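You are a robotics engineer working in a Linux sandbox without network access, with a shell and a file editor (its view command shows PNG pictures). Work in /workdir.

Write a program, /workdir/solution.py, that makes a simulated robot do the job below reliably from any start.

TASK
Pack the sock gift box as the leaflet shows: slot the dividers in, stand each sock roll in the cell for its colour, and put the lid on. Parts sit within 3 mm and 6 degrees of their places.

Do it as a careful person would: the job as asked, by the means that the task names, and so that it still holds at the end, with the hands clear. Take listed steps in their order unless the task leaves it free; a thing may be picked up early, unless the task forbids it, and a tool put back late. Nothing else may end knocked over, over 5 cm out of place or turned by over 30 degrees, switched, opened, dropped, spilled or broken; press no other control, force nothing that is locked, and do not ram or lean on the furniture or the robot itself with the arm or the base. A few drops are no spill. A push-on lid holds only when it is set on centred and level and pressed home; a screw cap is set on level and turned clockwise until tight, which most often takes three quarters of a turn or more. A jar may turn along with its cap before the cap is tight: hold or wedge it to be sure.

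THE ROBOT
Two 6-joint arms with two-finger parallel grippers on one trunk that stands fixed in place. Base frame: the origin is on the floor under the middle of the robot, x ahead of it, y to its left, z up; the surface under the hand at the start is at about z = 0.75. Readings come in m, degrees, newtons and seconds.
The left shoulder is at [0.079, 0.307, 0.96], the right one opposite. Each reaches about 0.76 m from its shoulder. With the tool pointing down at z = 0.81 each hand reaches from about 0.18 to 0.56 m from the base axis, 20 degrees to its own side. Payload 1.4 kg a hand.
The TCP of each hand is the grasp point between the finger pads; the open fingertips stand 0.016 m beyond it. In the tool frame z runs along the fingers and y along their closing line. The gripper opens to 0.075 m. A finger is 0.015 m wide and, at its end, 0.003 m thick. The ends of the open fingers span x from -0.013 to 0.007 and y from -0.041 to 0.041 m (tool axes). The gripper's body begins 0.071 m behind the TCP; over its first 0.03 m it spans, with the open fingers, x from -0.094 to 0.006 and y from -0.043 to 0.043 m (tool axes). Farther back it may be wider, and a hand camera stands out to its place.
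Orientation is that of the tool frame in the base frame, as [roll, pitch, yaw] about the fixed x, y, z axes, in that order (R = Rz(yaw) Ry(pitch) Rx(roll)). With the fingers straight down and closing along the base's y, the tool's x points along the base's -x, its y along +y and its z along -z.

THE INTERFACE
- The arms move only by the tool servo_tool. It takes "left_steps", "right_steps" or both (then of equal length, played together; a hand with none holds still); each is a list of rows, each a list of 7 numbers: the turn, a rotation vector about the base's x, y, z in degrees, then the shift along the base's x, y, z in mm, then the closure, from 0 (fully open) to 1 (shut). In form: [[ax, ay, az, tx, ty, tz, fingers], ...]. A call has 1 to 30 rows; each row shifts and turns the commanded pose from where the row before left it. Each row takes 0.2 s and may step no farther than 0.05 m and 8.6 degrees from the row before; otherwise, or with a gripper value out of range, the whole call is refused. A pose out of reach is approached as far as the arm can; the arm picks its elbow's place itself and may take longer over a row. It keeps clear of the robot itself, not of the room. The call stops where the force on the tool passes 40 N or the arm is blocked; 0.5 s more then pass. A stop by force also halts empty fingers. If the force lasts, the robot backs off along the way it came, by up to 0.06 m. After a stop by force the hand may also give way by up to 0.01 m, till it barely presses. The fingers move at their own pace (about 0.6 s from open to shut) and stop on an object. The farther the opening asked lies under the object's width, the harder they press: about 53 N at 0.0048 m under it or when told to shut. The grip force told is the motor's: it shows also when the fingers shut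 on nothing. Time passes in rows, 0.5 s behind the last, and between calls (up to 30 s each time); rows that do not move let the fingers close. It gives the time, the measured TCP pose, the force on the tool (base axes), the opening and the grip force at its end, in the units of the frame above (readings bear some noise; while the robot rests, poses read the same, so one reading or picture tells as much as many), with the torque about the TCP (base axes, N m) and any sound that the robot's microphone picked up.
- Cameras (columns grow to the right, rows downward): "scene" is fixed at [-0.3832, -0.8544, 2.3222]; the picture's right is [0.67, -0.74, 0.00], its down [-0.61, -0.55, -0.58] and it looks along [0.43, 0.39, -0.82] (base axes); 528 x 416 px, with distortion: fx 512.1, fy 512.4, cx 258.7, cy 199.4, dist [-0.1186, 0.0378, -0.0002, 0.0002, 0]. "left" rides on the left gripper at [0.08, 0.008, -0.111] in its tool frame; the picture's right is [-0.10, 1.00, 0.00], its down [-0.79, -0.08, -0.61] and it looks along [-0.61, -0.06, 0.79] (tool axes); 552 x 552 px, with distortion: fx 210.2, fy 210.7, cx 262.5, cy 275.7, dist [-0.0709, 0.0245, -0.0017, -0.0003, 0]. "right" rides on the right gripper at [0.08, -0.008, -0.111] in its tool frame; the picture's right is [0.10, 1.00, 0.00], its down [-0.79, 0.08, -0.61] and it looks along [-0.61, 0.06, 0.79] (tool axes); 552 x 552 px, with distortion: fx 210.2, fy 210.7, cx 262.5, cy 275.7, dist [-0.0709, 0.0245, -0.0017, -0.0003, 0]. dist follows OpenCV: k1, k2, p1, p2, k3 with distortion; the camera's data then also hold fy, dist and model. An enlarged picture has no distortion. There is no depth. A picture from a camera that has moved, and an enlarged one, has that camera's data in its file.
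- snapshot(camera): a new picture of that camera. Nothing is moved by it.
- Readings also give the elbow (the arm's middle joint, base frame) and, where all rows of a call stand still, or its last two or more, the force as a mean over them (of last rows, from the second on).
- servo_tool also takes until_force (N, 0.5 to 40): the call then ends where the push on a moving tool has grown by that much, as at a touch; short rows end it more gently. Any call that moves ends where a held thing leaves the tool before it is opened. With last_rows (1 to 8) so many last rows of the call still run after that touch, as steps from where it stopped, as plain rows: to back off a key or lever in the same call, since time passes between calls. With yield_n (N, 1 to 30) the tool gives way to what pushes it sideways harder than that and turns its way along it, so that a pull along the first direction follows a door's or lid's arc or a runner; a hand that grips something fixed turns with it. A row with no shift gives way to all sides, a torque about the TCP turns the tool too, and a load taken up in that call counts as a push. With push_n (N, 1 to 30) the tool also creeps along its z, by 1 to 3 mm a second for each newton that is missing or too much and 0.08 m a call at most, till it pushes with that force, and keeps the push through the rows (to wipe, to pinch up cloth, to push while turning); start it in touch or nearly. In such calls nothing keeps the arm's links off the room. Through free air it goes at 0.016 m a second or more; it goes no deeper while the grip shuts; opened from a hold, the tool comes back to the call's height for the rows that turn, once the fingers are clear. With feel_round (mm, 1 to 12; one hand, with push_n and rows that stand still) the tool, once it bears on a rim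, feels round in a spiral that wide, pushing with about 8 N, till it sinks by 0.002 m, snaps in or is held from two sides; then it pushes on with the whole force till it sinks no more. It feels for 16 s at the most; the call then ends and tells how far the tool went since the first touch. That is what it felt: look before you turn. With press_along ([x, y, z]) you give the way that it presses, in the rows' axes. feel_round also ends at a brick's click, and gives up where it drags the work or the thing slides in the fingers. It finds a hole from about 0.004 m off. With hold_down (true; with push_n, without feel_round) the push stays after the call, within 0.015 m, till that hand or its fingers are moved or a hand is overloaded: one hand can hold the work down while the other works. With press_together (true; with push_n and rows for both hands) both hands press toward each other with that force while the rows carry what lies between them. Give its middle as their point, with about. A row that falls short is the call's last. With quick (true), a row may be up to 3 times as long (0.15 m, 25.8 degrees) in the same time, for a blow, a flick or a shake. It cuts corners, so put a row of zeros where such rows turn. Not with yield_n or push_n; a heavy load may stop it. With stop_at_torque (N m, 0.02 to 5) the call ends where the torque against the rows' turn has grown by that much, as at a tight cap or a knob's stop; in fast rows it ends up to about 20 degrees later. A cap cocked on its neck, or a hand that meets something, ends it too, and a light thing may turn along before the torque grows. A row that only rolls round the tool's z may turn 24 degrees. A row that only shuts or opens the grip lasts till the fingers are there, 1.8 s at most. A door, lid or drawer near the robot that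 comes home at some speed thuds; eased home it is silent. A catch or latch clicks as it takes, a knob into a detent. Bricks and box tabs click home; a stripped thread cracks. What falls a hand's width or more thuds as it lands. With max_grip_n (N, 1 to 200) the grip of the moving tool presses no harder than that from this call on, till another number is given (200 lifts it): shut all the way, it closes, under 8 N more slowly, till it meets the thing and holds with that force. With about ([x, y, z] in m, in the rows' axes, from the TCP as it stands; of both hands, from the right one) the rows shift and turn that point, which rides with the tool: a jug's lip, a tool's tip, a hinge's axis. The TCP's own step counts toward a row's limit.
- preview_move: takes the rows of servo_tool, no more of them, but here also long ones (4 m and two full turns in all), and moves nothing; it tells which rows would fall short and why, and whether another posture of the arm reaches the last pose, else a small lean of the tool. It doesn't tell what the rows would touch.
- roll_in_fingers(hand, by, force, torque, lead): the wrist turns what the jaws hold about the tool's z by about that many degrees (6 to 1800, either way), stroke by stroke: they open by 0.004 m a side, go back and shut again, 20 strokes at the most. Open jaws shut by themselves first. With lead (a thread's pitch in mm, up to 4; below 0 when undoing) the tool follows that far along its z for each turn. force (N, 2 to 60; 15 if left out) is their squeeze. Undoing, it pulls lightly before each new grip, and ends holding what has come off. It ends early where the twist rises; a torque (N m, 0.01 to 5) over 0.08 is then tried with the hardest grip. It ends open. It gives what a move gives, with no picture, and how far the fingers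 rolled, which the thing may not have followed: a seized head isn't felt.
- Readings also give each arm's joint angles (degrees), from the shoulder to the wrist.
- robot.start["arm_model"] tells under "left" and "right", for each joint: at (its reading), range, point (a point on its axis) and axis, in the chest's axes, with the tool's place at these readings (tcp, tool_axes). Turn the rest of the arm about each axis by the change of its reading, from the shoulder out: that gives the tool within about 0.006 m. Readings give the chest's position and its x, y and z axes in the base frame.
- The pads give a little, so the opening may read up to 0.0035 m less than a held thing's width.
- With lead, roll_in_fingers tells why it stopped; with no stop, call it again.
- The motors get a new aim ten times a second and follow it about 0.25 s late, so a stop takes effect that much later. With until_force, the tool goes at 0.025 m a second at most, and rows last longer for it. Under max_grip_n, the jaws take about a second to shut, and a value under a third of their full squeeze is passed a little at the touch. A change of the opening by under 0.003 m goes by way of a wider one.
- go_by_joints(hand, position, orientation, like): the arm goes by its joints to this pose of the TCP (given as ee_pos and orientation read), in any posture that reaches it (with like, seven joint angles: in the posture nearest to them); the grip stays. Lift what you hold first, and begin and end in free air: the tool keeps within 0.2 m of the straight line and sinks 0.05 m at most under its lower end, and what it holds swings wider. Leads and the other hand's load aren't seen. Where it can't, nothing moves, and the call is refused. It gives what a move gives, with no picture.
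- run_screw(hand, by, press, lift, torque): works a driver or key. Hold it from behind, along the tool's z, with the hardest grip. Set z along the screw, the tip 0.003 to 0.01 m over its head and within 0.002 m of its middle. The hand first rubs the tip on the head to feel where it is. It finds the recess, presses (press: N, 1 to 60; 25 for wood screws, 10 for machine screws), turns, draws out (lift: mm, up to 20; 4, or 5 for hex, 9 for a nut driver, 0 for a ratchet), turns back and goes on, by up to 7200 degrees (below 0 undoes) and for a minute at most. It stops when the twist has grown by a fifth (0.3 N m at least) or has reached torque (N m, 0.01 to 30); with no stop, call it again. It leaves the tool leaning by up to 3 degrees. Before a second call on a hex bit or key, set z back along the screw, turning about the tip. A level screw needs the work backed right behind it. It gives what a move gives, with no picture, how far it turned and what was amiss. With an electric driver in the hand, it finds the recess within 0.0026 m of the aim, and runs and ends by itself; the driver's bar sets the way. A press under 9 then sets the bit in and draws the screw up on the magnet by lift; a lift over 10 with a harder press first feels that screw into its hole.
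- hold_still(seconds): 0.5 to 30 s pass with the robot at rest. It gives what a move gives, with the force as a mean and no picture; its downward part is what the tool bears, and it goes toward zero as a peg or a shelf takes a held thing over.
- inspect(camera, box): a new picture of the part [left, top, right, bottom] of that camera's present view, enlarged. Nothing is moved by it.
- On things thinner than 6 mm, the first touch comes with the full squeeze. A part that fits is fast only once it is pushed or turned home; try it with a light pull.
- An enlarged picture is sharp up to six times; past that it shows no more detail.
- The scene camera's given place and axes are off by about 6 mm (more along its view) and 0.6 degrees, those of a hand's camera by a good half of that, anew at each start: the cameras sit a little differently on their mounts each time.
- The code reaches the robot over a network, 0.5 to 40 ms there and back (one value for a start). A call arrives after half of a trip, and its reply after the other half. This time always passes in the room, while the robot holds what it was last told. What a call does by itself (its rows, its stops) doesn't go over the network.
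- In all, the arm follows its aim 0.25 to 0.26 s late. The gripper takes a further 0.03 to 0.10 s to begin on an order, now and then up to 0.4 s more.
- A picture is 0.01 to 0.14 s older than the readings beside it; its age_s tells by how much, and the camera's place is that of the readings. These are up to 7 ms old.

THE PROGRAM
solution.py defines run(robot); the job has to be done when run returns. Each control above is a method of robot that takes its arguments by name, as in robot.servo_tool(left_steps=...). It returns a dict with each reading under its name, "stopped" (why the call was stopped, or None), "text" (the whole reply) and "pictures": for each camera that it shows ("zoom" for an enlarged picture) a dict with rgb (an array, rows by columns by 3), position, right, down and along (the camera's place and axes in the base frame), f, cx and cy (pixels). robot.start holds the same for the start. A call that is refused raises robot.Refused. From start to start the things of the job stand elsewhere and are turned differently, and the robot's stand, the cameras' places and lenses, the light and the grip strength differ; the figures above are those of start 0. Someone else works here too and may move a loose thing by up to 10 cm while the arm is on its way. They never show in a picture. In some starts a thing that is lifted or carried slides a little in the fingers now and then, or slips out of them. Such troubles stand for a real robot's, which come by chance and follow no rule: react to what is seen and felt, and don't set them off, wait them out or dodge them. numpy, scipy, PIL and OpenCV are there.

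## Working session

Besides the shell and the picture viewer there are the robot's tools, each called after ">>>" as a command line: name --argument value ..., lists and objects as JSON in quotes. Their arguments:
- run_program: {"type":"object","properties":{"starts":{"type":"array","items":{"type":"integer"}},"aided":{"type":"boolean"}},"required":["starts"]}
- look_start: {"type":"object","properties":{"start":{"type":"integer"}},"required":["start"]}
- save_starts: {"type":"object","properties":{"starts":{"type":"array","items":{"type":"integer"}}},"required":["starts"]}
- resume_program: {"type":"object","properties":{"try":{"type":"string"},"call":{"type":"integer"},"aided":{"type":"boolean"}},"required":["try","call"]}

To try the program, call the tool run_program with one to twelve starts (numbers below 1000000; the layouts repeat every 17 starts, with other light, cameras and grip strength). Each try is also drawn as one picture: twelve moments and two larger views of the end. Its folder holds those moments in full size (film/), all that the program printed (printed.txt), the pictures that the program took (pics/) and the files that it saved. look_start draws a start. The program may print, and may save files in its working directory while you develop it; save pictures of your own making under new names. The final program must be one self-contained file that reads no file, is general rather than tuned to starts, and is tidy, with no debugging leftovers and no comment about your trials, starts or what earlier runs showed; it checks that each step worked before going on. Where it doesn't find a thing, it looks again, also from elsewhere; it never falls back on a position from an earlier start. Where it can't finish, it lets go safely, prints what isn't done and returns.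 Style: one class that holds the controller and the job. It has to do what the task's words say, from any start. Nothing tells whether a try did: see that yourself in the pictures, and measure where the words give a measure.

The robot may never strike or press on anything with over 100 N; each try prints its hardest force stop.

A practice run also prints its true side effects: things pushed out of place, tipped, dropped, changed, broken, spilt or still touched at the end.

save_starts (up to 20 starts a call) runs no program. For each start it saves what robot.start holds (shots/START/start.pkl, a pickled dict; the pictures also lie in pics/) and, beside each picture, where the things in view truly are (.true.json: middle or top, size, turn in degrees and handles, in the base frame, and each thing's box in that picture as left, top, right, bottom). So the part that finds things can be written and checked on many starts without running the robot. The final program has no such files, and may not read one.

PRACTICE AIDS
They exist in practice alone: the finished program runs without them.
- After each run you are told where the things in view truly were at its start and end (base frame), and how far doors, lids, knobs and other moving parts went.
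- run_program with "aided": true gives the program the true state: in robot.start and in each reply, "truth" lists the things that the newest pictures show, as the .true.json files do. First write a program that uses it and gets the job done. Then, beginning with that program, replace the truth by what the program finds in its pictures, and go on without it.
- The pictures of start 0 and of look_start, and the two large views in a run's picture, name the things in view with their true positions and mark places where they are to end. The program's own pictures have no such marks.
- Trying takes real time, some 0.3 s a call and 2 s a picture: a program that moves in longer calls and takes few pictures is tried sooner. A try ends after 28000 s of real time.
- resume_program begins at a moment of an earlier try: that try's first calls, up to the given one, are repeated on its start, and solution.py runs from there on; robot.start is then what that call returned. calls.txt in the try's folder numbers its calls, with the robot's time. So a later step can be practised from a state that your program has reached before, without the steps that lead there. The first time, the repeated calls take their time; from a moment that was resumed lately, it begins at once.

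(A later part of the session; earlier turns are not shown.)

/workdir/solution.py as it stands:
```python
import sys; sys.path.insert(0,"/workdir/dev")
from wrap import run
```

```bash
cd /workdir; cat dev/src/2_picture.py dev/src/3_motion.py
```

```text
# ---------------------------------------------------------------- pictures

def project(view, points):
    seen = carry(inverse(view.pose), points)
    return view.focal * seen[..., :2] / np.maximum(seen[..., 2:], 5.0) + view.centre


def eye_in(view, pose):
    return carry(inverse(pose), view.pose[:3, 3])


def masked(view, solids):
    """The view without the pixels that these convex solids cover."""
    usable = view.usable.copy()
    for corners in solids:
        if carry(inverse(view.pose), corners)[:, 2].max() > 15:
            pixels = np.clip(project(view, corners), -9000, 9000).astype(np.int32)
            cv2.fillConvexPoly(usable, cv2.convexHull(pixels), 0)
    return Record(**{**vars(view), "usable": usable})


def sample(image, pixels, order=1):
    return map_coordinates(image, [pixels[..., 1], pixels[..., 0]], order=order, mode="nearest")


def whiteness(view):
    return view.rgb.min(axis=2)


def trace(view, pose, edges):
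    """A model's pixels, their normals toward the bright side, and which of them are in sight."""
    pixels = project(view, carry(pose, edges[:, :3]))
    along = project(view, carry(pose, edges[:, :3] + 0.1 * edges[:, 3:6])) - pixels
    bright = project(view, carry(pose, edges[:, :3] + 0.1 * edges[:, 6:9])) - pixels
    normal = along[:, ::-1] * (-1, 1) / (length(along)[:, None] + 1e-12)
    normal *= np.sign((bright * normal).sum(axis=1))[:, None]
    return pixels, normal, sample(view.usable, pixels, order=0) > 0


def nearest_steps(image, pixels, normal, reach):
    """Where the image rises along each normal, and whether it clearly does."""
    steps = np.arange(-reach - 1, reach + 1.01, 0.5)
    line = pixels[:, None] + steps[:, None] * normal[:, None]
    beside = (normal[:, ::-1] * (-1.2, 1.2))[:, None]
    profile = sum(sample(image, line + k * beside) for k in (-1, 0, 1)) / 3
    slope = profile[:, 2:] - profile[:, :-2]
    before, here, after = slope[:, :-2], slope[:, 1:-1], slope[:, 2:]
    steps = steps[2:-2]
    merit = here * (here >= before) * (here > after) * np.exp(-(steps / reach) ** 2)
    best = np.arange(len(pixels)), merit.argmax(axis=1)
    curve = np.minimum(before[best] - 2 * here[best] + after[best], -1e-6)
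    shift = steps[best[1]] + np.clip(0.25 * (before[best] - after[best]) / curve, -0.5, 0.5)
    return pixels + shift[:, None] * normal, merit[best] > 3.5


def fit(view, image, model, prior, spread, reaches=(6, 4, 3, 2), start=None):
    """Fit a part's pose to the picture's edges.

    `spread` tells how far the pose may be from `prior`, as shifts and turns in
    the part's own axes. The result tells what share of the edges in sight were
    found (support), how many (count), and the pose's remaining doubt.
    """
    pose = prior if start is None else start
    stiffness = np.diag(1.0 / np.square(spread))
    for reach in reaches:
        edges = model(eye_in(view, pose))
        pixels, normal, visible = trace(view, pose, edges)
        if visible.sum() < 8:
            return Record(pose=pose, support=0.0, count=0, doubt=np.array(spread, float))
        points, normal = edges[visible, :3], normal[visible]
        target, found = nearest_steps(image, pixels[visible], normal, reach)
        scale = max(0.6, reach / 4)
        for _ in range(4):
            relative = inverse(view.pose) @ pose
            seen = carry(relative, points)
            flat = seen[:, :2] / seen[:, 2:]
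            miss = ((target - view.focal * flat - view.centre) * normal).sum(axis=1)
            pull = np.c_[normal, -(flat * normal).sum(axis=1)] * view.focal / seen[:, 2:]
            pull = pull @ relative[:3, :3]
            slopes = np.c_[pull, np.radians(np.cross(points, pull))]
            weighted = slopes.T * found / (2 * (scale ** 2 + miss ** 2))
            firmness = weighted @ slopes + stiffness
            step = np.linalg.solve(firmness, weighted @ miss - stiffness @ offset(prior, pose))
            pose = pose @ frame(step[:3], step[3:])
    hits = found & (np.abs(miss) < max(1.0, reach / 2))
    return Record(pose=pose, support=hits.mean(), count=int(hits.sum()),
                  doubt=np.sqrt(np.diag(np.linalg.inv(firmness))))


def plan_view(view, image, centre, half, cell):
    """The picture as a map of the level plane through `centre`: rows along x, columns along y."""
    x, y = (np.arange(-n, n + 1) * cell for n in half)
    points = np.stack([*np.meshgrid(x, y, indexing="ij"), np.zeros((len(x), len(y)))], axis=-1)
    pixels = project(view, points + centre).astype(np.float32)
    return (cv2.remap(image, pixels, None, cv2.INTER_LINEAR, borderMode=cv2.BORDER_REPLICATE),
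            cv2.remap(view.usable, pixels, None, cv2.INTER_NEAREST))


def search(view, image, model, guess, span, turns, cell, blur=0.8, keep=1):
    """Slide and turn a model over the table around `guess`; the best (score, pose) pairs."""
    eye = view.pose[:3, 3]
    level = carry(guess, model(eye_in(view, guess))[:, :3])[:, 2].max()

    def flatten(points):
        return (eye + (points - eye) * ((level - eye[2]) / (points[:, 2:] - eye[2])))[:, :2]

    templates = []
    for turn in turns:
        pose = moved(guess, np.array([0, 0, 0, 0, 0, turn], float))
        edges = model(eye_in(view, pose))
        spots, along, bright = (flatten(carry(pose, edges[:, :3] + 0.1 * d))
                                for d in (0, edges[:, 3:6], edges[:, 6:9]))
        normal = (along - spots)[:, ::-1] * (-1, 1) / (length(along - spots)[:, None] + 1e-12)
        normal *= np.sign(((bright - spots) * normal).sum(axis=1))[:, None]
        templates.append((pose, np.rint((spots - guess[:2, 3]) / cell).astype(int), normal))
    border = max(np.abs(spots).max() for _, spots, _ in templates)
    nx, ny = np.ceil(np.broadcast_to(span, 2) / cell).astype(int)
    flat, usable = plan_view(view, image, np.r_[guess[:2, 3], level], (nx + border, ny + border), cell)
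    slope = np.array(np.gradient(cv2.GaussianBlur(flat, (0, 0), blur)))
    slope *= usable / (np.hypot(*slope) + 6 / blur)
    best = np.full((2 * nx + 1, 2 * ny + 1), -1.0, np.float32)
    which = np.zeros(best.shape, int)
    for k, (_, spots, normal) in enumerate(templates):
        score = np.zeros_like(best)
        for (i, j), (a, b) in zip(spots + border, (normal / len(normal)).tolist()):
            window = slope[:, i:i + 2 * nx + 1, j:j + 2 * ny + 1]
            score += a * window[0] + b * window[1]
        which[score > best] = k
        best = np.maximum(best, score)
    peaks = np.argwhere(best == maximum_filter(best, size=int(24 / cell)))
    peaks = peaks[np.argsort(-best[tuple(peaks.T)])[:keep]]
    return [(float(best[i, j]), frame(((i - nx) * cell, (j - ny) * cell, 0)) @ templates[which[i, j]][0])
            for i, j in peaks]


class GiftBoxPacker:
    """The controller of both arms and the packing job."""

    def __init__(self, robot):
        self.robot = robot
        self.state = robot.start
        self.arms = {side: self.new_arm(side) for side in ("left", "right")}
        self.left, self.right = self.arms["left"], self.arms["right"]
        self.box = None
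        self.dividers_in = []
        self.loose_dividers = []
        self.rolls = []
        self.lid = None

    # ------------------------------------------------------------- the arms

    def new_arm(self, side):
        reading = self.reading(side)
        camera = self.camera_pose(self.robot.start["pictures"][side])
        return Record(side=side, command=reading, trim=np.zeros(6), width=JAW,
                      mount=inverse(reading) @ camera, errors=np.zeros(6),
                      error_spread=np.diag(np.square([1.0, 2.0, 2.0, 2.5, 2.0, 2.5])),
                      sighted=False, load=None)

    def reading(self, side):
        pose = frame(np.array(self.state[side + "_ee_pos"]) * 1000)
        angles = self.state[side + "_orientation"]
        pose[:3, :3] = Rotation.from_euler("xyz", angles, degrees=True).as_matrix()
        return pose

    def opening(self, arm):
        return 1000 * self.state[arm.side + "_opening"]

    def tool(self, arm):
        """Where the tool truly is: its reading, corrected by the joints' learnt errors."""
        return self.with_errors(arm.side, self.reading(arm.side), arm.errors)

    @staticmethod
    def with_errors(side, pose, errors):
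        joints = joint_angles(side, pose)
        return pose @ inverse(tool_pose(side, joints)) @ tool_pose(side, joints + errors)

    @staticmethod
    def slack(arm, *poses):
        """How far the joints stay from their limits in all of these poses."""
        joints = np.array([joint_angles(arm.side, pose) for pose in poses])
        read = joints - arm.errors
        return min((read - JOINT_LOW).min(), (JOINT_HIGH - read).min(),
                   (joints[:, 2].min() - JOINT_LOW[2]) / 3)

    def play(self, arm, goals, stride=30.0, rest=1, **options):
        """Pass through tool poses in as few calls as can be. False if a call was stopped."""
        closure = float(np.clip(1 - arm.width / JAW, 0, 1))
        rows = []
        for goal in goals:
            command = moved(self.with_errors(arm.side, goal, -arm.errors), arm.trim)
            change = difference(arm.command, command)
            count = int(max(length(change[:3]) / stride, length(change[3:]) / 8.0)) + 1
            rows += [[*(np.roll(change, 3) / count).tolist(), closure]] * count
            arm.command = command
        rows += [[0.0] * 6 + [closure]] * rest
        for first in range(0, len(rows), 30):
            steps = {arm.side + "_steps": rows[first:first + 30]}
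            self.state = self.robot.servo_tool(**steps, **options)
            if self.state["stopped"]:
                arm.command, arm.trim = self.reading(arm.side), np.zeros(6)
                return False
        return True

    def settle(self, arm, goal, within=0.6, tries=4, free_z=False):
        """Go to a pose, and trim the command against the joints' friction until the tool is there."""
        for attempt in range(tries):
            if attempt:
                arm.trim = np.clip(arm.trim + 0.8 * miss, -8, 8)
            if not self.play(arm, [goal], stride=15.0):
                return False
            miss = difference(self.tool(arm), goal) * (1, 1, not free_z, 1, 1, 1)
            if max(length(miss[:2]), abs(miss[2]) / 2, length(miss[3:])) < within:
                break
        return True

    def travel(self, arm, goal, height):
        """Rise to `height` above the table, swing over to the goal and come down to it."""
        ends = [raised(pose, max(0.0, TABLE + height - pose[2, 3])) for pose in (self.tool(arm), goal)]
        change = difference(*ends)
        path = []
        if length(change[:3]) > 150 or length(change[3:]) > 60:
            first, last = (joint_angles(arm.side, pose) for pose in ends)
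            count = int(max(length(change[:3]) / 36, length(last - first) / 8)) + 1
            for share in np.arange(1, count) / count:
                pose = tool_pose(arm.side, first + share * (last - first))
                path.append(raised(pose, ends[0][2, 3] + share * change[2] - pose[2, 3]))
        arm.trim = np.zeros(6)
        return self.play(arm, [ends[0], *path, ends[1], goal], stride=46.0)

    def set_jaws(self, arm, width, force=200):
        rest = 1 + int(abs(width - self.opening(arm)) / 25) + 3 * (width == 0)
        arm.width = width
        self.play(arm, [], rest=rest, max_grip_n=force)

    def lookout(self, arm, x, y, height, tilt=0.0, heading=None):
        """The nearest reachable pose to one with the tool over (x, y)."""
        at = np.array([x, y, TABLE + height])
        heading = bearing(arm.side, at) if heading is None else heading
        inward = np.r_[(arm_base(arm.side) - at)[:2], 0]
        for step in range(60):
            pose = hand_frame(at + inward * step / 120, heading, min(tilt + 1.5 * step, max(tilt, 35)))
            if self.slack(arm, pose) > 6:
                break
        return pose

    def park(self, arm):
        """Move an arm out to its own side, clear of the other arm and the work."""
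        at = (250, 1.7 * arm_base(arm.side)[1], TABLE + 200)
        if length(self.tool(arm)[:3, 3] - at) > 30:
            self.travel(arm, hand_frame(at, 0, 0), 130)
```

```bash
cd /workdir; cat dev/src/4_sight.py dev/src/5_div.py dev/src/9_run.py
```

```text
    # ----------------------------------------------------------- the cameras

    @staticmethod
    def camera_pose(picture):
        pose = frame(np.array(picture["position"]) * 1000)
        axes = np.array([picture["right"], picture["down"], picture["along"]]).T
        pose[:3, :3] = Rotation.from_matrix(axes).as_matrix()
        return pose

    def look(self, arm, points, margin=18):
        """An enlarged picture around these points, by an arm's camera or (None) the scene camera."""
        camera = arm.side if arm else "scene"
        lens = self.robot.start["pictures"][camera]
        pose = self.tool(arm) @ arm.mount if arm else self.camera_pose(lens)
        seen = carry(inverse(pose), points)
        flat = np.clip(seen[:, :2] / np.maximum(seen[:, 2:], 10), -1.6, 1.6)
        square = (flat ** 2).sum(axis=1, keepdims=True)
        k1, k2 = lens.get("dist", (0, 0))[:2]
        pixels = flat * (1 + k1 * square + k2 * square ** 2) * lens["f"] + (lens["cx"], lens["cy"])
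        size = np.array(lens["rgb"].shape[1::-1])
        low = np.clip(pixels.min(axis=0) - margin, 0, size - 60)
        high = np.clip(pixels.max(axis=0) + margin, low + 60, size)
        reply = self.robot.inspect(camera=camera, box=[int(v) for v in (*low, *high)])
        picture = reply["pictures"]["zoom"]
        rgb = cv2.GaussianBlur(np.asarray(picture["rgb"], np.float32), (0, 0), 0.6)
        usable = np.zeros(rgb.shape[:2], np.uint8)
        usable[3:-3, 3:-3] = 1
        view = Record(rgb=rgb, usable=usable, pose=pose, focal=picture["f"],
                      centre=np.array([picture["cx"], picture["cy"]]))
        if arm:
            view = masked(view, [carry(self.tool(arm), part) for part in self.hand_solids(arm)])
        return view

    def hand_solids(self, arm):
        """The fingers and the gripper's body, a little enlarged, in the tool's frame."""
        half = self.opening(arm) / 2
        sections = (((9, -5, 18, 5), (9, -35, -12, 9)), ((9, -35, -12, 9), (9, -96, -52, 38)))
        solids = [[(x, s * (half + y), z) for front, back, z, thick in section
                   for x in (front, back) for y in (-1.5, thick)]
                  for section in sections for s in (-1, 1)]
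        return solids + [list(product((9, -96), (-half - 40, half + 40), (-52, -140)))]

    def calibrate_mount(self, arm):
        """Find where the camera sits on the hand from the open fingers in its picture."""
        self.set_jaws(arm, JAW)
        tool = self.tool(arm)
        model = partial(finger_edges, opening=self.opening(arm))
        view = self.look(arm, carry(tool, model(None)[:, :3]), margin=14)
        view.usable[3:-3, 3:-3] = 1
        image = 60 * np.log(view.rgb.max(axis=2).clip(0, 120) + 20)
        shifts = np.array(list(product((-5, -2.5, 0, 2.5, 5), (-5, 0, 5), (0,)))) @ view.pose[:3, :3].T
        fingers = max((fit(view, image, model, tool, (4, 4, 4, 0.05, 0.05, 0.2), (8, 5, 3, 2.5),
                           start=frame(shift) @ tool) for shift in shifts), key=lambda f: f.count)
        if fingers.count < 44:
            return False
        arm.mount = inverse(fingers.pose) @ view.pose
        return True

    def surveys(self, arms, about=None):
        """Views of the table from one place after another, the nearest to `about` first."""
        stops = [(arm, x, y * np.sign(arm_base(arm.side)[1]), tilt) for arm in arms
                 for y in (380, 110, 540, 250) for x, tilt in ((390, 0), (540, 22), (290, 0))]
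        if about is not None:
            stops.sort(key=lambda stop: length(np.subtract(stop[1:3], about[:2])))
        for number, (arm, x, y, tilt) in enumerate(stops):
            self.make_way(arm)
            arm.width = 0
            self.travel(arm, self.lookout(arm, x, y, 170, tilt, heading=0), 130)
            ahead = carry(self.tool(arm) @ arm.mount, [(-95, -125, 100), (95, 45, 100)])
            yield arm, self.look(arm, ahead, margin=0)
            if number % 4 == 1:
                for middle in (y - 130, y + 130):
                    yield None, self.look(None, block((260, 170), 0, 50) + (480, middle, TABLE), 0)

    def make_way(self, arm):
        self.park(self.left if arm is self.right else self.right)

    # --------------------------------------------------------------- the box

    def fit_box(self, view, guess, spread, span, turns):
        """The box in a view, near a guess; None if it isn't there."""
        image = whiteness(view)
        model = partial(box_edges, dividers=self.dividers_in)
        if span > 20:
            starts = [fit(view, image, box_outline, pose, spread, (16, 12, 8, 5)).pose for _, pose in
                      search(view, image, box_outline, guess, span, turns, 3.0, blur=1.3, keep=4)]
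        else:
            starts = [guess, fit(view, image, box_outline, guess, spread, (12, 8, 5)).pose,
                      search(view, image, model, guess, span, turns, 1.0, blur=1.2)[0][1]]
        fits = []
        for start in starts:
            tops = [carry(start @ roll.cell.place, roll_solid(RIM - FLOOR - 2, 3.0))
                    for roll in self.rolls if roll.cell]
            fits.append(fit(masked(view, tops), image, model, start, spread))
        best = max(fits, key=lambda f: f.count * f.support)
        return best if best.support > 0.55 and best.count > 55 else None

    def sight_box(self, arm):
        """Look at the box from where the hand is. Its pose as this arm has to aim for it, or None."""
        loose = not arm.sighted
        spread = (15, 15, 10, 4, 4, 5) if loose else (8, 8, 4, 1.5, 1.5, 3)
        for span, turns in ((12, (-2, 0, 2)), (130, range(-32, 33, 4)))[loose:]:
            extent = np.add(BOX_RIM, span / 3 if loose or span < 20 else 90)
            view = self.look(arm, carry(self.box, block(extent, SHOULDER, RIM)), margin=10)
            around = masked(view, [carry(self.tool(arm), arm.load)] if arm.load is not None else [])
            found = self.fit_box(around, self.box, spread, span, turns)
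            if found:
                seen = inverse(view.pose) @ found.pose
                self.learn(arm, found.pose)
                view.pose = self.tool(arm) @ arm.mount
                return Record(pose=view.pose @ seen, view=view, doubt=found.doubt)
        return None

    def learn(self, arm, seen):
        """Update the joints' errors and the box's place: the box stands level on the table."""
        tool = self.tool(arm)
        joints = joint_angles(arm.side, tool)
        grasp = inverse(tool_pose(arm.side, joints)) @ seen
        slopes = np.array([difference(seen, tool_pose(arm.side, joints + 0.1 * e) @ grasp) / 0.1
                           for e in np.eye(6)]).T
        miss = difference(seen, self.box)
        strayed = length(miss[:2]) > (8 if arm.sighted else 35) or not self.right.sighted
        noise = (200, 200, 1.5, 0.4, 0.4, 60) if strayed else (3, 3, 1.5, 0.4, 0.4, 0.8)
        spread = arm.error_spread + 0.01 * np.eye(6)
        gain = spread @ slopes.T @ np.linalg.inv(slopes @ spread @ slopes.T + np.diag(np.square(noise)))
        arm.errors = arm.errors + gain @ miss
        arm.error_spread = spread - gain @ slopes @ spread
        arm.sighted = True
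        seen = self.tool(arm) @ inverse(tool) @ seen
        self.box = upright((*seen[:2, 3], TABLE), heading_of(seen))

    def view_box(self, arm, height=130.0, heading=None, tilt=8.0):
        """Go over the box and look at it; if it isn't there, search the table for it."""
        self.make_way(arm)
        for _ in range(3):
            self.travel(arm, self.lookout(arm, *self.box[:2, 3], height, tilt, heading), height)
            box = self.sight_box(arm)
            if box:
                return box
            if arm.load is None:
                self.find_box()
            height += 25
        raise RuntimeError("the box can't be seen")

    def find_box(self):
        known = self.box is not None
        for _, view in self.surveys([self.right], self.box[:2, 3] if known else (400, 0)):
            guess = upright((450, np.clip(view.pose[1, 3], -200, 200), TABLE),
                            heading_of(self.box) if known else 0)
            found = self.fit_box(view, guess, (15, 15, 10, 4, 4, 5), 330, range(-88, 89, 4))
            if found:
                self.box = upright((*found.pose[:2, 3], TABLE), heading_of(found.pose))
                return
        raise RuntimeError("the box wasn't found")

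    def calibrate(self, arm):
        """Learn an arm's camera mount and joint errors from several views of the box."""
        self.make_way(arm)
        ahead = bearing(arm.side, self.box[:, 3])
        for back, aside in ((50, 0), (90, 30), (10, -30), (130, 0), (60, 150)):
            x, y, _ = carry(upright(self.box[:3, 3], ahead), (-back, aside, 0))
            self.travel(arm, self.lookout(arm, x, y, 110), 110)
            if self.calibrate_mount(arm):
                break
        else:
            raise RuntimeError(f"the {arm.side} camera can't make out its fingers")
        for height, turn, tilt in ((150, 0, 5), (110, 0, 20), (120, 45, 5)):
            self.view_box(arm, height, ahead + turn, tilt)

    # ---------------------------------------------------------- the dividers

    def holding(self, arm, least):
        return self.opening(arm) > least

    def find_dividers(self, size, about=None):
        """Survey the table until a standing divider of this size is known."""
        for arm, view in self.surveys([self.right], about):
            guess = upright((450, -380, TABLE + 4), 90)
            view = masked(view, [carry(self.box, block(BOX_OUTER, 0, RIM))])
            self.loose_dividers = [d for s in (LONG, SHORT) for d in
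                                   self.spot_dividers(view, s, guess, (270, 330), np.arange(-30, 31, 1.0), 8)]
            if any(divider.size == size for divider in self.loose_dividers):
                return
        raise RuntimeError("no standing divider of the needed length was found")

    @staticmethod
    def spot_dividers(view, size, guess, span, turns, keep):
        image = whiteness(view)
        found = []
        for score, pose in search(view, image, partial(divider_template, size=size), guess,
                                  span, turns, 1.0, blur=0.9, keep=keep):
            result = fit(view, image, partial(divider_edges, size=size), pose,
                         (4, 4, 2, 0.05, 0.3, 2), (4, 3, 2))
            if score > 0.36 and result.support > 0.75:
                found.append(Record(size=size, pose=result.pose, score=score))
        return found

    def plan_divider(self, arm, divider, place):
        """The grip, and the ways round for taking and placing, that suit the arm best."""
        shift = -7.0 if divider.size == SHORT else 14.0
        plans = []
        for tilt, take, put in product((10, 0, 20, 30, 40), (0, 180), (0, 180)):
            sink = 3 + 0.15 * tilt
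            grip = hand_frame((shift, 0, DIVIDER_HEIGHT - sink), 0, tilt)
            source = divider.pose @ upright((0, 0, 0), take)
            target = place @ upright((0, 0, 0), put)
            slack = self.slack(arm, source @ grip, raised(source @ grip, 35),
                               self.box @ target @ grip, raised(self.box @ target @ grip, 55))
            merit = min(slack, 9) + 0.02 * slack - 0.06 * abs(tilt - 8)
            plans.append(Record(merit=merit, grip=grip, source=source, place=target))
        return max(plans, key=lambda plan: plan.merit)

    def take_divider(self, arm, size, plan):
        """Line the jaws up over a standing divider, grip it and lift it. Its pose in the hand, or None."""
        pose = plan.source
        arm.width = 30
        self.travel(arm, raised(pose @ plan.grip, 34), 95)
        for attempt in range(6):
            view = self.look(arm, carry(pose, block((size / 2 + 22, 20), 30, DIVIDER_HEIGHT)), 8)
            found = self.spot_dividers(view, size, pose, (16, 16), np.arange(-4, 4.1, 0.5), 1)
            if not found:
                return None
            pose = found[0].pose
            miss = offset(raised(pose @ plan.grip, 28), self.tool(arm))
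            if attempt and length(miss[:3]) < 3 and length(miss[3:]) < 1.5:
                break
            self.settle(arm, raised(pose @ plan.grip, 28), 1.0, 2)
        self.settle(arm, pose @ plan.grip, 0.7)
        held = inverse(self.tool(arm)) @ pose
        self.set_jaws(arm, 0, force=40)
        self.play(arm, [raised(pose @ plan.grip, 20)], stride=8.0, rest=0)
        if not self.holding(arm, 0.8):
            return None
        along, _, up, _, pitch, _ = offset(inverse(plan.grip), held)
        return inverse(plan.grip) @ frame((along, 0, up), (0, pitch, 0))

    def held_divider(self, arm, view, size, held):
        """Measure the divider in the hand from the half of it that the camera sees."""
        result = fit(view, whiteness(view), partial(divider_edges, size=size), self.tool(arm) @ held,
                     (2, 0.4, 0.5, 0.05, 0.3, 0.5), (5, 3, 2))
        return inverse(self.tool(arm)) @ result.pose if result.support > 0.6 else held

    def insert_divider(self, arm, size, held, place):
        """Bring the held divider over its grooves and slide it down them."""
        arm.load = carry(held, block((size / 2 + 2, 3.5), -2, DIVIDER_HEIGHT + 1))
        view = self.look(arm, carry(self.tool(arm), arm.load))
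        held = self.held_divider(arm, view, size, held)
        clear = RIM - FLOOR
        self.travel(arm, raised(self.box @ place, clear + 14) @ inverse(held), 100)
        for attempt in range(8):
            box = self.sight_box(arm) or self.view_box(arm)
            miss = offset(box.pose @ place, self.tool(arm) @ held)
            across = abs(miss[1]) + abs(np.radians(miss[5])) * size / 2
            self.note("align", miss, across)
            if attempt and across < 1.0 and abs(miss[0]) < 1.2 and length(miss[3:5]) < 1.2:
                break
            self.settle(arm, box.pose @ raised(place, clear + 5) @ inverse(held), 0.5)
        for height in (clear - 9, 12, -1):
            self.play(arm, [box.pose @ raised(place, height) @ inverse(held)], stride=4.0)
            box = self.sight_box(arm) or box
            miss = offset(box.pose @ place, self.tool(arm) @ held)
            self.note("down", height, miss)
        arm.load = None
        self.set_jaws(arm, 12)
        self.play(arm, [raised(self.tool(arm), 40)], stride=12.0)
        return True

    def slot_divider(self, size, axis, line):
        arm = self.right
        place = upright((0, line, FLOOR)) if axis == 0 else upright((line, 0, FLOOR), 90)
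        for _ in range(3):
            if not any(divider.size == size for divider in self.loose_dividers):
                self.find_dividers(size)
            divider = min((d for d in self.loose_dividers if d.size == size), key=lambda d: d.pose[0, 3])
            self.loose_dividers = [d for d in self.loose_dividers if d is not divider]
            plan = self.plan_divider(arm, divider, place)
            self.note("plan", plan.merit, lean_of(plan.grip), heading_of(plan.source), heading_of(plan.place))
            held = self.take_divider(arm, size, plan)
            if held is not None and self.insert_divider(arm, size, held, plan.place):
                self.dividers_in.append((axis, line))
                return
        raise RuntimeError("a divider would not go in")

    # --------------------------------------------------------------- the job

    def note(self, *words):
        pass

    def pack(self):
        self.find_box()
        self.calibrate(self.right)
        for line in grid_lines(2)[::-1]:
            self.slot_divider(LONG, 1, line)
        for line in grid_lines(3)[[1, 2, 0]]:
            self.slot_divider(SHORT, 0, line)
        self.view_box(self.right)


def run(robot):
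    GiftBoxPacker(robot).pack()
```

```bash
cd /workdir; cat dev/wrap.py dev/build.sh dev/lg dev/tools.py; nproc; free -g
```

```text
"""dev wrapper: logs to log.txt, saves every view (v###.pkl) and the packer's state (s###.pkl) for resume"""
import sys, pickle, traceback, os, numpy as np, cv2, time, types
import core
from core import *
np.set_printoptions(precision=1,suppress=True,linewidth=200)
LOG=None
def log(*a):
    print(*[round(float(x),2) if isinstance(x,(float,np.floating)) else x for x in a],file=LOG,flush=True)
def short(t): return f"{t['name'].replace(' sock roll','').replace(' divider','')} {[round(c*1000) for c in t['centre']]} y{t['yaw']:.0f} t{t['tilt']}"
class Spy:
    def __init__(s,robot): s.r=robot; s.start=robot.start; s.Refused=robot.Refused; s.n=0; s.seen=set(); s.truth=None; s.clock=0
    def __getattr__(s,name):
        def call(**kw):
            r=getattr(s.r,name)(**kw); s.n+=1
            if name=='servo_tool':
                h='left' if 'left_steps' in kw else 'right'; s.clock=r['clock']; rows=np.array(kw[h+'_steps'])
                known=('left_','right_','chest','clock','left joints','right joints')
                extra=[l for l in r['text'].split('\n') if not l.startswith(known)]
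                log(f'  #{s.n} t{r["clock"]} {h[0]} n{len(rows)} d',rows[:,3:6].sum(0),'at',np.array(r[h+'_ee_pos'])*1000,'F',r[h+'_force'],'op',r[h+'_opening']*1000,'g',r[h+'_grip_force'],*(['STOP',r['stopped']] if r['stopped'] else []),*(['TEXT']+extra if extra else []))
            if r.get('truth'):
                s.truth=r['truth']; new=[short(t) for t in r['truth'] if short(t) not in s.seen]; s.seen|=set(new)
                if new: log(f'  #{s.n} TRUE','; '.join(new))
            return r
        return call
_fit=core.fit; FITS=[]
def fit2(view,image,model,prior,spread,*a,**k):
    r=_fit(view,image,model,prior,spread,*a,**k)
    if hasattr(view,'id'):
        px,_,vis=trace(view,r.pose,model(eye_in(view,r.pose)))
        with open(f'v{view.id:04d}.fits','ab') as f: pickle.dump((getattr(model,'func',model).__name__,px[vis].astype(np.float32),r.support,r.count),f)
    return r
core.fit=fit2
class Dev(core.GiftBoxPacker):
    def note(s,*a): log(f'#{s.robot.n}',*a)
    def look(s,arm,*a,**k):
        v=super().look(arm,*a,**k); v.id=s.robot.n
        d={**vars(v),'rgb':None,'usable':np.packbits(v.usable),'shape':v.usable.shape,'truth':s.robot.truth,'by':sys._getframe(1).f_code.co_name,'side':arm and arm.side,'self':s.snap()}
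        pickle.dump(d,open(f'v{v.id:04d}.pkl','wb')); log(f'  #{v.id} look',d['by'],d['side'],'f',round(v.focal)); return v
    def snap(s): return {k:({a:b for a,b in v.items() if a not in('pictures','text','arm_model')} if k=='state' else v) for k,v in vars(s).items() if k!='robot'}
    def fit_box(s,view,guess,*a):
        r=super().fit_box(view,guess,*a)
        log('    box',*((offset(guess,r.pose),'sup',r.support,r.count,'doubt',r.doubt.round(2).tolist()) if r else ('NONE',))); return r
def traced(name):
    def f(s,*a,**k):
        log(f'#{s.robot.n} >>',name,*[getattr(x,'side',None) or getattr(x,'colour',None) or (x if np.isscalar(x) else '.') for x in a])
        pickle.dump(s.snap(),open(f's{s.robot.n:04d}.pkl','wb'))
        return getattr(core.GiftBoxPacker,name)(s,*a,**k)
    return f
for n in dir(core.GiftBoxPacker):
    if n.split('_')[0] in('slot','find','take','insert','calibrate','fill','put','close','press','check','rescue','reseat','stand'): setattr(Dev,n,traced(n))
def run(robot,body=None,state=None):
    global LOG
    LOG=open('log.txt','w'); t=time.time(); spy=Spy(robot)
    if state:
        d=os.path.dirname(state); spy.start={**pickle.load(open(d+'/start.pkl','rb')),**{k:v for k,v in robot.start.items() if k!='pictures'}}
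    pickle.dump(spy.start,open('start.pkl','wb'))
    p=Dev(spy)
    if state: vars(p).update(pickle.load(open(state,'rb')))
    try: (body or Dev.pack)(p)
    except Exception: log(traceback.format_exc()); print(traceback.format_exc()[-300:])
    log('END',spy.n,'calls',spy.clock,'s; real',round(time.time()-t))
cd /workdir/dev; cat src/*.py > core.py; python3 -m pyflakes core.py 2>/dev/null; python3 -c "import core"
printf 'import sys; sys.path.insert(0,"/workdir/dev")\nfrom wrap import run\n' > ../solution.py; date
#!/usr/bin/env python3
# lg RUN [from to] [-v]: compact log (notes only; -v: moves and truth too)
import sys,re,glob
a=[x for x in sys.argv[1:] if x[0]!='-']; v='-v' in sys.argv; t='-t' in sys.argv
D=(glob.glob(f'/workdir/runs/{a[0]}') or glob.glob(f'/workdir/runs/{a[0]}*'))[0]; lo,hi=(int(a[1]),int(a[2])) if len(a)>1 else (0,1e9); n=0
for l in open(D+'/log.txt'):
    m=re.match(r'\s*#(\d+)',l)
    if m: n=int(m[1])
    if not lo<=n<=hi or ' look ' in l: continue
    if l[0]==' ' and m and not(v or 'STOP' in l or 'TEXT' in l or (t and 'TRUE' in l)): continue
    if l.startswith('    box') and not v and 'NONE' not in l: continue
    l=re.sub(r' doubt.*','',l)
    print(re.sub(r'\s+',' ',l).replace('[ ','[').replace(' ]',']').replace(', ',',')[:230])
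import pickle,glob,os,sys,cv2,numpy as np
from core import *
np.set_printoptions(precision=2,suppress=True,linewidth=200)
def rundir(r): return glob.glob(f'/workdir/runs/{r}')[0] if glob.glob(f'/workdir/runs/{r}') else glob.glob(f'/workdir/runs/{r}*')[0]
def view(r,n):
    D=rundir(r); d=pickle.load(open(f'{D}/v{n:04d}.pkl','rb'))
    first=min(int(os.path.basename(f)[1:5]) for f in glob.glob(D+'/v*.pkl')); zs=sorted(int(os.path.basename(f).split('_')[0]) for f in glob.glob(D+'/pics/*_zoom.png')); zs=[z for z in zs if z>0]
    im=cv2.imread(f'{D}/pics/{n+zs[0]-first:03d}_zoom.png')[...,::-1]
    d['raw']=im; d['rgb']=cv2.GaussianBlur(im.astype(np.float32),(0,0),.6); d['usable']=np.unpackbits(d['usable'])[:im.shape[0]*im.shape[1]].reshape(d['shape']); d.pop('id')
    return Record(**d)
def packer(v):
    p=GiftBoxPacker.__new__(GiftBoxPacker); vars(p).update(getattr(v,'self')); return p
def views(r,by=None):
    for f in sorted(glob.glob(rundir(r)+'/v*.pkl')):
        if by is None or pickle.load(open(f,'rb'))['by'] in by: yield int(f[-8:-4])
def dots(im,px,c=(255,0,0)):
    for u in px: cv2.circle(im,tuple(np.clip(np.rint(u*16),-1e6,1e6).astype(int)),14,c,-1,cv2.LINE_AA,4)
def sheet(L,cols=3,sc=1,out='/workdir/dev/a.png'):
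    h=max(a.shape[0] for a in L); w=max(a.shape[1] for a in L); P=[]
    for a in L:
        b=np.zeros((h,w,3),np.uint8); b[:a.shape[0],:a.shape[1]]=a if a.ndim==3 else a[...,None]; P.append(cv2.resize(b,None,fx=sc,fy=sc,interpolation=cv2.INTER_AREA))
    cols=min(cols,len(P))
    while len(P)%cols: P.append(np.zeros_like(P[0]))
    cv2.imwrite(out,np.vstack([np.hstack(P[i:i+cols]) for i in range(0,len(P),cols)])[...,::-1])
if __name__=='__main__':  # tools.py run cols scale n n n : views with their best fits
    r=sys.argv[1]; L=[]
    for n in map(int,sys.argv[4:]):
        v=view(r,n); im=v.raw.copy(); F=[]
        if os.path.exists(f'{rundir(r)}/v{n:04d}.fits'):
            with open(f'{rundir(r)}/v{n:04d}.fits','rb') as f:
                while f.peek(1): F.append(pickle.load(f))
        cv2.drawContours(im,cv2.findContours(v.usable,cv2.RETR_LIST,cv2.CHAIN_APPROX_SIMPLE)[0],-1,(0,120,255),1); txt=f'{n} {v.by}'
        for k,name in enumerate(sorted({f[0] for f in F}-{'box_outline'})):
            G=sorted([f for f in F if f[0]==name],key=lambda f:-f[2]*f[3])
            for g in (G[:1] if name[:3] in('box','fin','lid') else G): dots(im,g[1],[(255,0,0),(255,0,255),(0,255,255)][k%3])
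            txt+=f' {name[:3]} {G[0][2]:.2f}/{G[0][3]}'
        cv2.putText(im,txt,(4,20),0,.65,(0,0,0),4); cv2.putText(im,txt,(4,20),0,.65,(255,255,0),1); L.append(im)
    sheet(L,int(sys.argv[2]),float(sys.argv[3]))
2
               total        used        free      shared  buff/cache   available
Mem:               3           0           3           0           0           3
Swap:              0           0           0
```

```bash
cd /workdir; dev/lg 007_start5 | head -70
```

```text
#0 >> find_box 
#3 >> calibrate right 
#4 >> calibrate_mount right 
#12 >> slot_divider 209.0 1 25.5 
#12 >> find_dividers 209.0 
#14 plan 9.23 170.0 92.48 90.0 
#14 >> take_divider right 209.0 . 
#25 >> insert_divider right 209.0 . . 
#28 align [0.8 0.4 54.6 -0.2 -0.1 0.2] 0.84 
#31 align [0.8 0.3 42. -0.3 -0.1 0.2] 0.72 
#33 down 28.0 [1. -0.1 40.4 -0. -0.8 0.2] 
#35 down 12 [-0.5 -0.9 31. -0.4 -1.6 0.2] 
#37 down -1 [-1.2 -1.5 25.1 -0.8 -2. 0.4] 
#39 >> slot_divider 209.0 1 -25.5 
#39 plan 9.32 170.0 92.55 90.0 
#39 >> take_divider right 209.0 . 
#49 >> insert_divider right 209.0 . . 
#52 align [2.6 2.5 52. 0.2 -0.2 0.2] 2.98 
#57 align [1.2 1. 41.1 0.1 -0.1 0.2] 1.39 
#62 align [-0.4 -0.8 41.2 0.1 -0.1 -0.1] 0.87 
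#64 down 28.0 [-0.4 -1.2 39.9 -0. -0.4 -0.1] 
#66 down 12 [-0.6 -3.1 34.7 -1.4 -2.3 0.7] 
#68 down -1 [-1.6 -3.6 26.9 -1. -1.5 0.4] 
#70 >> slot_divider 158.0 0 0.0 
#70 plan 9.28 170.0 92.29 -0.0 
#70 >> take_divider right 158.0 . 
#79 >> insert_divider right 158.0 . . 
#82 align [-0.8 1.9 52.5 0.6 -0.5 0.1] 2.05 
#87 align [0.4 1.9 48.4 0.2 0.2 0.3] 2.35 
#92 align [0.4 1.9 47.8 0.4 -0.2 -0.2] 2.18 
#97 align [0.5 1.7 47.4 0.2 -0.2 -0.] 1.68 
#102 align [3.1 1. 46.9 0.5 0.1 -0.] 1.03 
#107 align [2.5 1. 47. -0. -0.4 -0.1] 1.09 
#112 align [0.8 0.9 46.8 -0.1 -0.2 0.1] 1.06 
#117 align [-0.7 0.9 46.7 -0. 0.2 0.1] 0.99 
#119 down 28.0 [-2.2 0.9 45.9 0.3 0.7 0.2] 
#121 down 12 [-10.6 1.1 41.2 1. 2.4 0.7] 
#123 down -1 [-17.1 1.9 34.9 1.1 3.2 1.4] 
#125 >> slot_divider 158.0 0 51.0 
#125 plan 9.16 170.0 92.3 -0.0 
#125 >> take_divider right 158.0 . 
#127 plan 9.16 170.0 92.33 -0.0 
#127 >> take_divider right 158.0 . 
#137 >> insert_divider right 158.0 . . 
 box NONE 
 box NONE 
#143 align [-1.1 -45.8 86.8 -1.6 2.7 44.5] 107.12 
#148 align [1.3 -1.5 43.8 0.6 -0.2 -0.2] 1.83 
#153 align [-0.6 -1.4 40.2 -0.3 0.2 -0.1] 1.53 
#157 align [-0.5 -0.5 41.4 0.2 -0.1 0.1] 0.63 
#159 down 28.0 [-0.2 0.1 35.1 0.2 -0.3 0.] 
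#161 down 12 [-0. 0.2 33.4 0.6 -0.4 -0.] 
#163 down -1 [0.2 0.3 32.8 0.7 -0.3 0.] 
#165 >> slot_divider 158.0 0 -51.0 
#165 plan 9.36 170.0 -87.61 -0.0 
#165 >> take_divider right 158.0 . 
#176 >> insert_divider right 158.0 . . 
#179 align [5.8 2.5 54.1 0. -0.3 -0.4] 3.13 
#184 align [-1.6 0.7 41.8 -0.4 0.2 0.1] 0.83 
#188 align [-0.8 0.9 41.3 0. 0.2 0.] 0.92 
#190 down 28.0 [0. 1.6 38.1 0.8 -0.3 0.] 
#192 down 12 [-0.2 1.4 37.6 0.9 -0.4 0.2] 
 box NONE 
 box NONE 
#195 down -1 [10. 7. 26.1 1.2 -2.6 0.4] 
 box NONE 
END 200 calls 214.1 s; real 307 
```

```bash
cd /workdir; dev/lg 007_start0 | head -70; ls runs/007_start0 | grep -v '^[vs][0-9]'
```

```text
#0 >> find_box 
#3 >> calibrate right 
#4 >> calibrate_mount right 
#12 >> slot_divider 209.0 1 25.5 
#12 >> find_dividers 209.0 
#14 plan 9.3 170.0 -90.21 90.0 
#14 >> take_divider right 209.0 . 
#31 >> insert_divider right 209.0 . . 
#35 align [-2.4 -1.6 55.6 -0.8 -0.1 -0.3] 2.09 
#40 align [1.8 0.6 42.3 0.2 -0. 0.2] 1.08 
#45 align [1.8 -0.2 40.9 0. -0.1 0.1] 0.46 
#50 align [0.2 0.7 40.9 0. -0. 0.] 0.76 
#52 down 28.0 [-0.9 0.5 31.6 -0.3 -0.1 0.] 
#54 down 12 [-0.9 0.3 15.4 -0.5 -0.1 0.1] 
#56 down -1 [-0.6 -0.4 2.9 -0.1 -0. 0.] 
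#58 >> slot_divider 209.0 1 -25.5 
#58 plan 9.19 170.0 -90.17 90.0 
#58 >> take_divider right 209.0 . 
#69 >> insert_divider right 209.0 . . 
#73 align [-0.1 -3.5 53.8 -0.4 0.4 -0.6] 4.62 
#78 align [-0.6 0.4 41.1 0.1 0.2 0.1] 0.69 
#80 down 28.0 [1.3 -1.8 38.7 -0.8 0.4 0.1] 
#82 down 12 [1.5 -1.5 37.3 -1. 0.8 0.2] 
#84 down -1 [3.2 -0.6 21.1 -0.7 0.9 0.3] 
#86 >> slot_divider 158.0 0 0.0 
#86 plan 9.51 170.0 -90.42 -0.0 
#86 >> take_divider right 158.0 . 
#92 plan 9.51 170.0 -90.44 -0.0 
#92 >> take_divider right 158.0 . 
#94 plan 9.48 170.0 -90.38 -0.0 
#94 >> take_divider right 158.0 . 
Traceback (most recent call last): 
 File "/workdir/dev/wrap.py",line 59,in run 
 try: (body or Dev.pack)(p) 
 ~~~~~~~~~~~~~~~~~~^^^ 
 File "/workdir/dev/core.py",line 777,in pack 
 self.slot_divider(SHORT,0,line) 
 ~~~~~~~~~~~~~~~~~^^^^^^^^^^^^^^^^ 
 File "/workdir/dev/wrap.py",line 47,in f 
 return getattr(core.GiftBoxPacker,name)(s,*a,**k) 
 ~~~~~~~~~~~~~~~~~~~~~~~~~~~~~~~~^^^^^^^^^^ 
 File "/workdir/dev/core.py",line 764,in slot_divider 
 raise RuntimeError("a divider would not go in") 
RuntimeError: a divider would not go in 
 
END 99 calls 120.6 s; real 182 
calls.txt
film
film.png
log.txt
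pics
printed.txt
solution.py
start.pkl
```

View /workdir/start0/pics/000_scene.png

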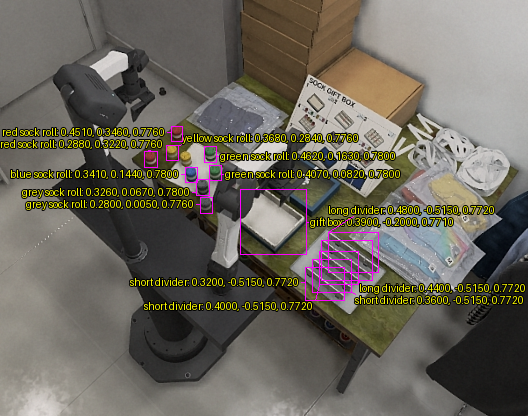

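```bash
cd /workdir; dev/lg 007_start5 25 39 -v; python3 dev/tools.py 007_start5 3 0.9 26 31 33 35 37 52
```

```text
 #25 t38.2 r n3 d [-0.3 -0. 20.1] at [442.2 -299.9 807.6] F [2.3,0.0,-1.6] op 2.3 g 35.7 
 #25 TRUE long [438,-314,788] y-90 t0 
#25 >> insert_divider right 209.0 . . 
 #26 TRUE long [439,-314,788] y-90 t0 
 #27 t41.4 r n13 d [-31.2 332.5 29.4] at [413.4 31.8 846.3] F [0.2,0.6,0.0] op 2.3 g 35.1 
 #27 TRUE long [415,5,822] y-90 t0 
 box [1.1 -0.4 -0. 0.2 0. -0.2] sup 0.96 146 
#28 align [0.8 0.4 54.6 -0.2 -0.1 0.2] 0.84 
 #29 t42.5 r n2 d [1.3 -0.7 -9.] at [414.8 30.8 838.9] F [-0.1,0.0,1.1] op 2.3 g 35.3 
 #29 TRUE long [415,5,815] y-90 t0 
 #30 t43.4 r n2 d [-0.5 0.3 -4.1] at [414.1 31.4 833.5] F [0.2,1.1,-0.2] op 2.3 g 35.1 
 #30 TRUE long [415,5,810] y-90 t0 
 box [0.3 -0.6 -0.3 0.1 0.1 -0.1] sup 0.98 136 
#31 align [0.8 0.3 42. -0.3 -0.1 0.2] 0.72 
 #32 t45.1 r n5 d [0.6 -0.4 -14.3] at [414.8 31.6 831.2] F [0.0,-1.0,5.4] op 2.3 g 35.3 
 #32 TRUE long [416,5,808] y-90 t1 
 box [-0. 0.3 -1. 0. 0.2 -0.] sup 0.99 136 
#33 down 28.0 [1. -0.1 40.4 -0. -0.8 0.2] 
 #34 t47.0 r n6 d [0.2 0.5 -17.] at [415.6 34.4 821.5] F [-1.7,-1.7,6.4] op 2.4 g 35.3 
 #34 TRUE gift box [391,4,771] y-90 t0; long [418,8,798] y-90 t7 
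 #35 TRUE long [418,8,797] y-90 t7 
 box [0.2 4.5 -1.2 -0.1 0.1 0.] sup 0.98 115 
#35 down 12 [-0.5 -0.9 31. -0.4 -1.6 0.2] 
 #36 t48.6 r n5 d [0. 4.8 -13.8] at [417.5 37.5 815.3] F [-2.8,-4.6,9.7] op 2.3 g 34.8 
 #36 TRUE gift box [393,7,771] y-90 t0; long [420,12,791] y-90 t11 
 box [1.5 3.9 -1.3 -0.2 0.2 -0.2] sup 0.99 112 
#37 down -1 [-1.2 -1.5 25.1 -0.8 -2. 0.4] 
 #38 t49.7 r n1 d [0. 0. 0.] at [417.6 36.2 795.1] F [0.4,-0.9,0.9] op 12.3 g 0.1 
 #39 t51.2 r n5 d [2.3 -0.2 46.7] at [417.7 35. 827.1] F [3.2,3.0,-0.5] op 12.3 g 0.1 
#39 >> slot_divider 209.0 1 -25.5 
#39 plan 9.32 170.0 92.55 90.0 
#39 >> take_divider right 209.0 . [ WARN:0@0.527] global loadsave.cpp:275 findDecoder imread_('/workdir/runs/007_start5/pics/027_zoom.png'): can't open/read file: check file path/integrity
Traceback (most recent call last):
  File "/workdir/dev/tools.py", line 28, in <module>
    v=view(r,n); im=v.raw.copy(); F=[]
  File "/workdir/dev/tools.py", line 8, in view
    im=cv2.imread(f'{D}/pics/{n+zs[0]-first:03d}_zoom.png')[...,::-1]
       ~~~~~~~~~~~~~~~~~~~~~~~~~~~~~~~~~~~~~~~~~~~~~~~~~~~~^^^^^^^^^^
TypeError: 'NoneType' object is not subscriptable
```

View /workdir/dev/a.png

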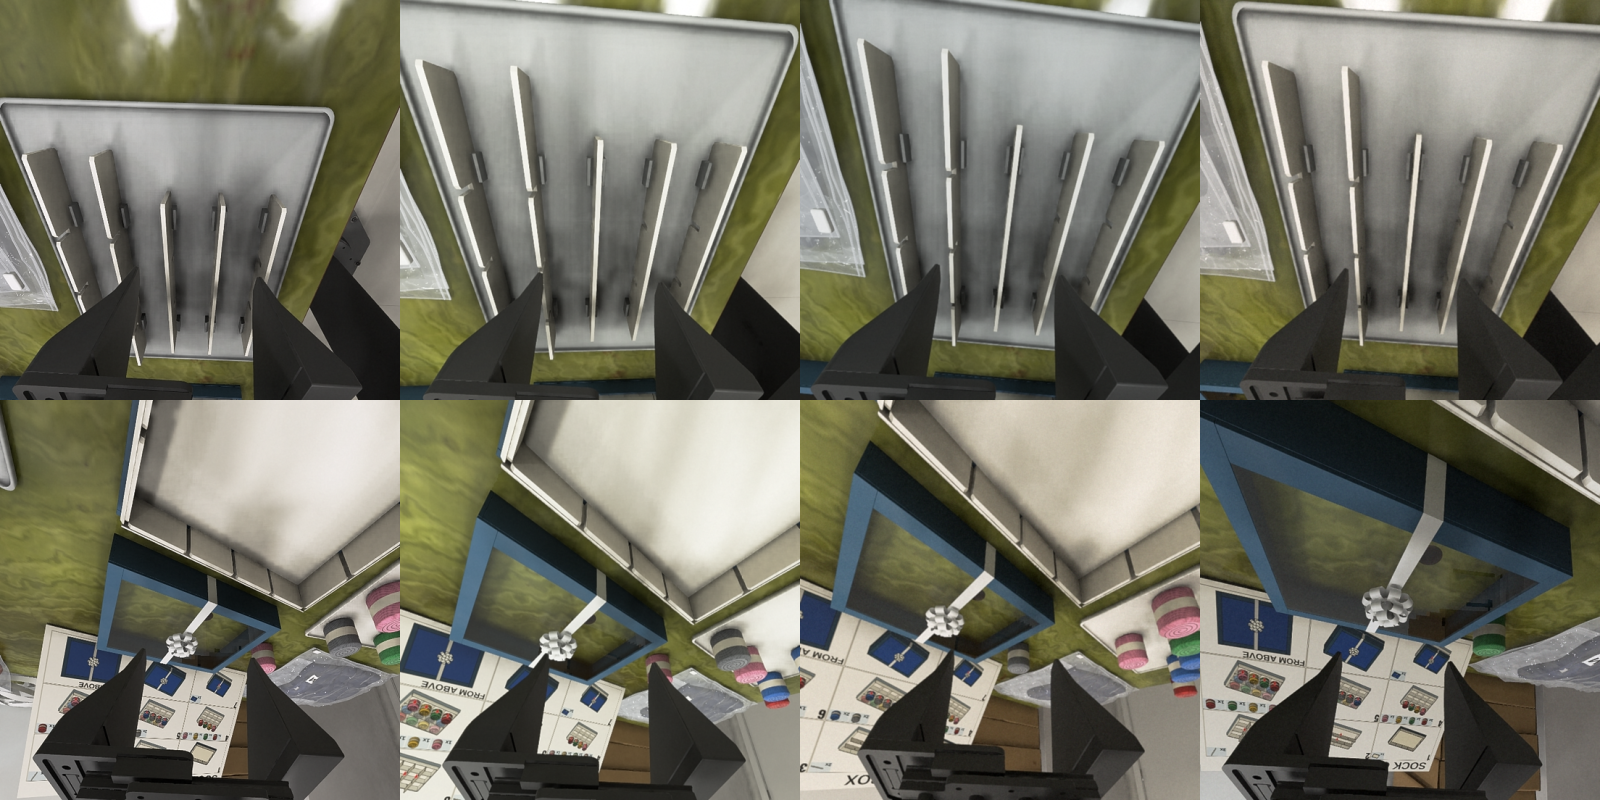

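```bash
cd /workdir; ls runs/007_start5/pics | head -30 | tr '\n' ' '; ls runs/007_start5/pics | wc -l; ls runs/007_start5/v*.pkl | wc -l; ls runs/007_start5/v*.pkl | head -8; head -12 runs/007_start5/calls.txt | cut -c1-200; df -h /workdir | tail -1; du -sh runs/007_start5
```

```text
000_left.json 000_left.png 000_right.json 000_right.png 000_scene.json 000_scene.png 004_zoom.json 004_zoom.png 007_zoom.json 007_zoom.png 010_zoom.json 010_zoom.png 012_zoom.json 012_zoom.png 014_zoom.json 014_zoom.png 017_zoom.json 017_zoom.png 020_zoom.json 020_zoom.png 023_zoom.json 023_zoom.png 031_zoom.json 031_zoom.png 034_zoom.json 034_zoom.png 037_zoom.json 037_zoom.png 039_zoom.json 039_zoom.png 132
63
runs/007_start5/v0003.pkl
runs/007_start5/v0006.pkl
runs/007_start5/v0008.pkl
runs/007_start5/v0010.pkl
runs/007_start5/v0012.pkl
runs/007_start5/v0014.pkl
runs/007_start5/v0016.pkl
runs/007_start5/v0019.pkl
1 2.6 s servo_tool
2 5.7 s servo_tool
3 5.8 s inspect
4 8.4 s servo_tool
5 10.1 s servo_tool
6 10.1 s inspect
7 11.8 s servo_tool
8 11.8 s inspect
9 13.7 s servo_tool
10 13.8 s inspect
11 16.2 s servo_tool
12 16.2 s inspect
/dev/vda        252G  1.9G   80G   3% /
35M	runs/007_start5
```

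```bash
cd /workdir; python3 - <<'E'
import re
s=open('dev/tools.py').read()
a=s.index("    first=min("); b=s.index("    d['raw']=im")
s=s[:a]+"""    ids=sorted(int(os.path.basename(f)[1:5]) for f in glob.glob(D+'/v*.pkl')); zs=sorted(glob.glob(D+'/pics/*_zoom.png'),key=lambda f:int(os.path.basename(f).split('_')[0])); zs=[z for z in zs if '/000_' not in z]
    im=cv2.imread(zs[ids.index(n)])[...,::-1]
"""+s[b:]
open('dev/tools.py','w').write(s)
E
python3 dev/tools.py 007_start5 3 0.9 26 31 33 35 37 52
```

```text
(no output)
```

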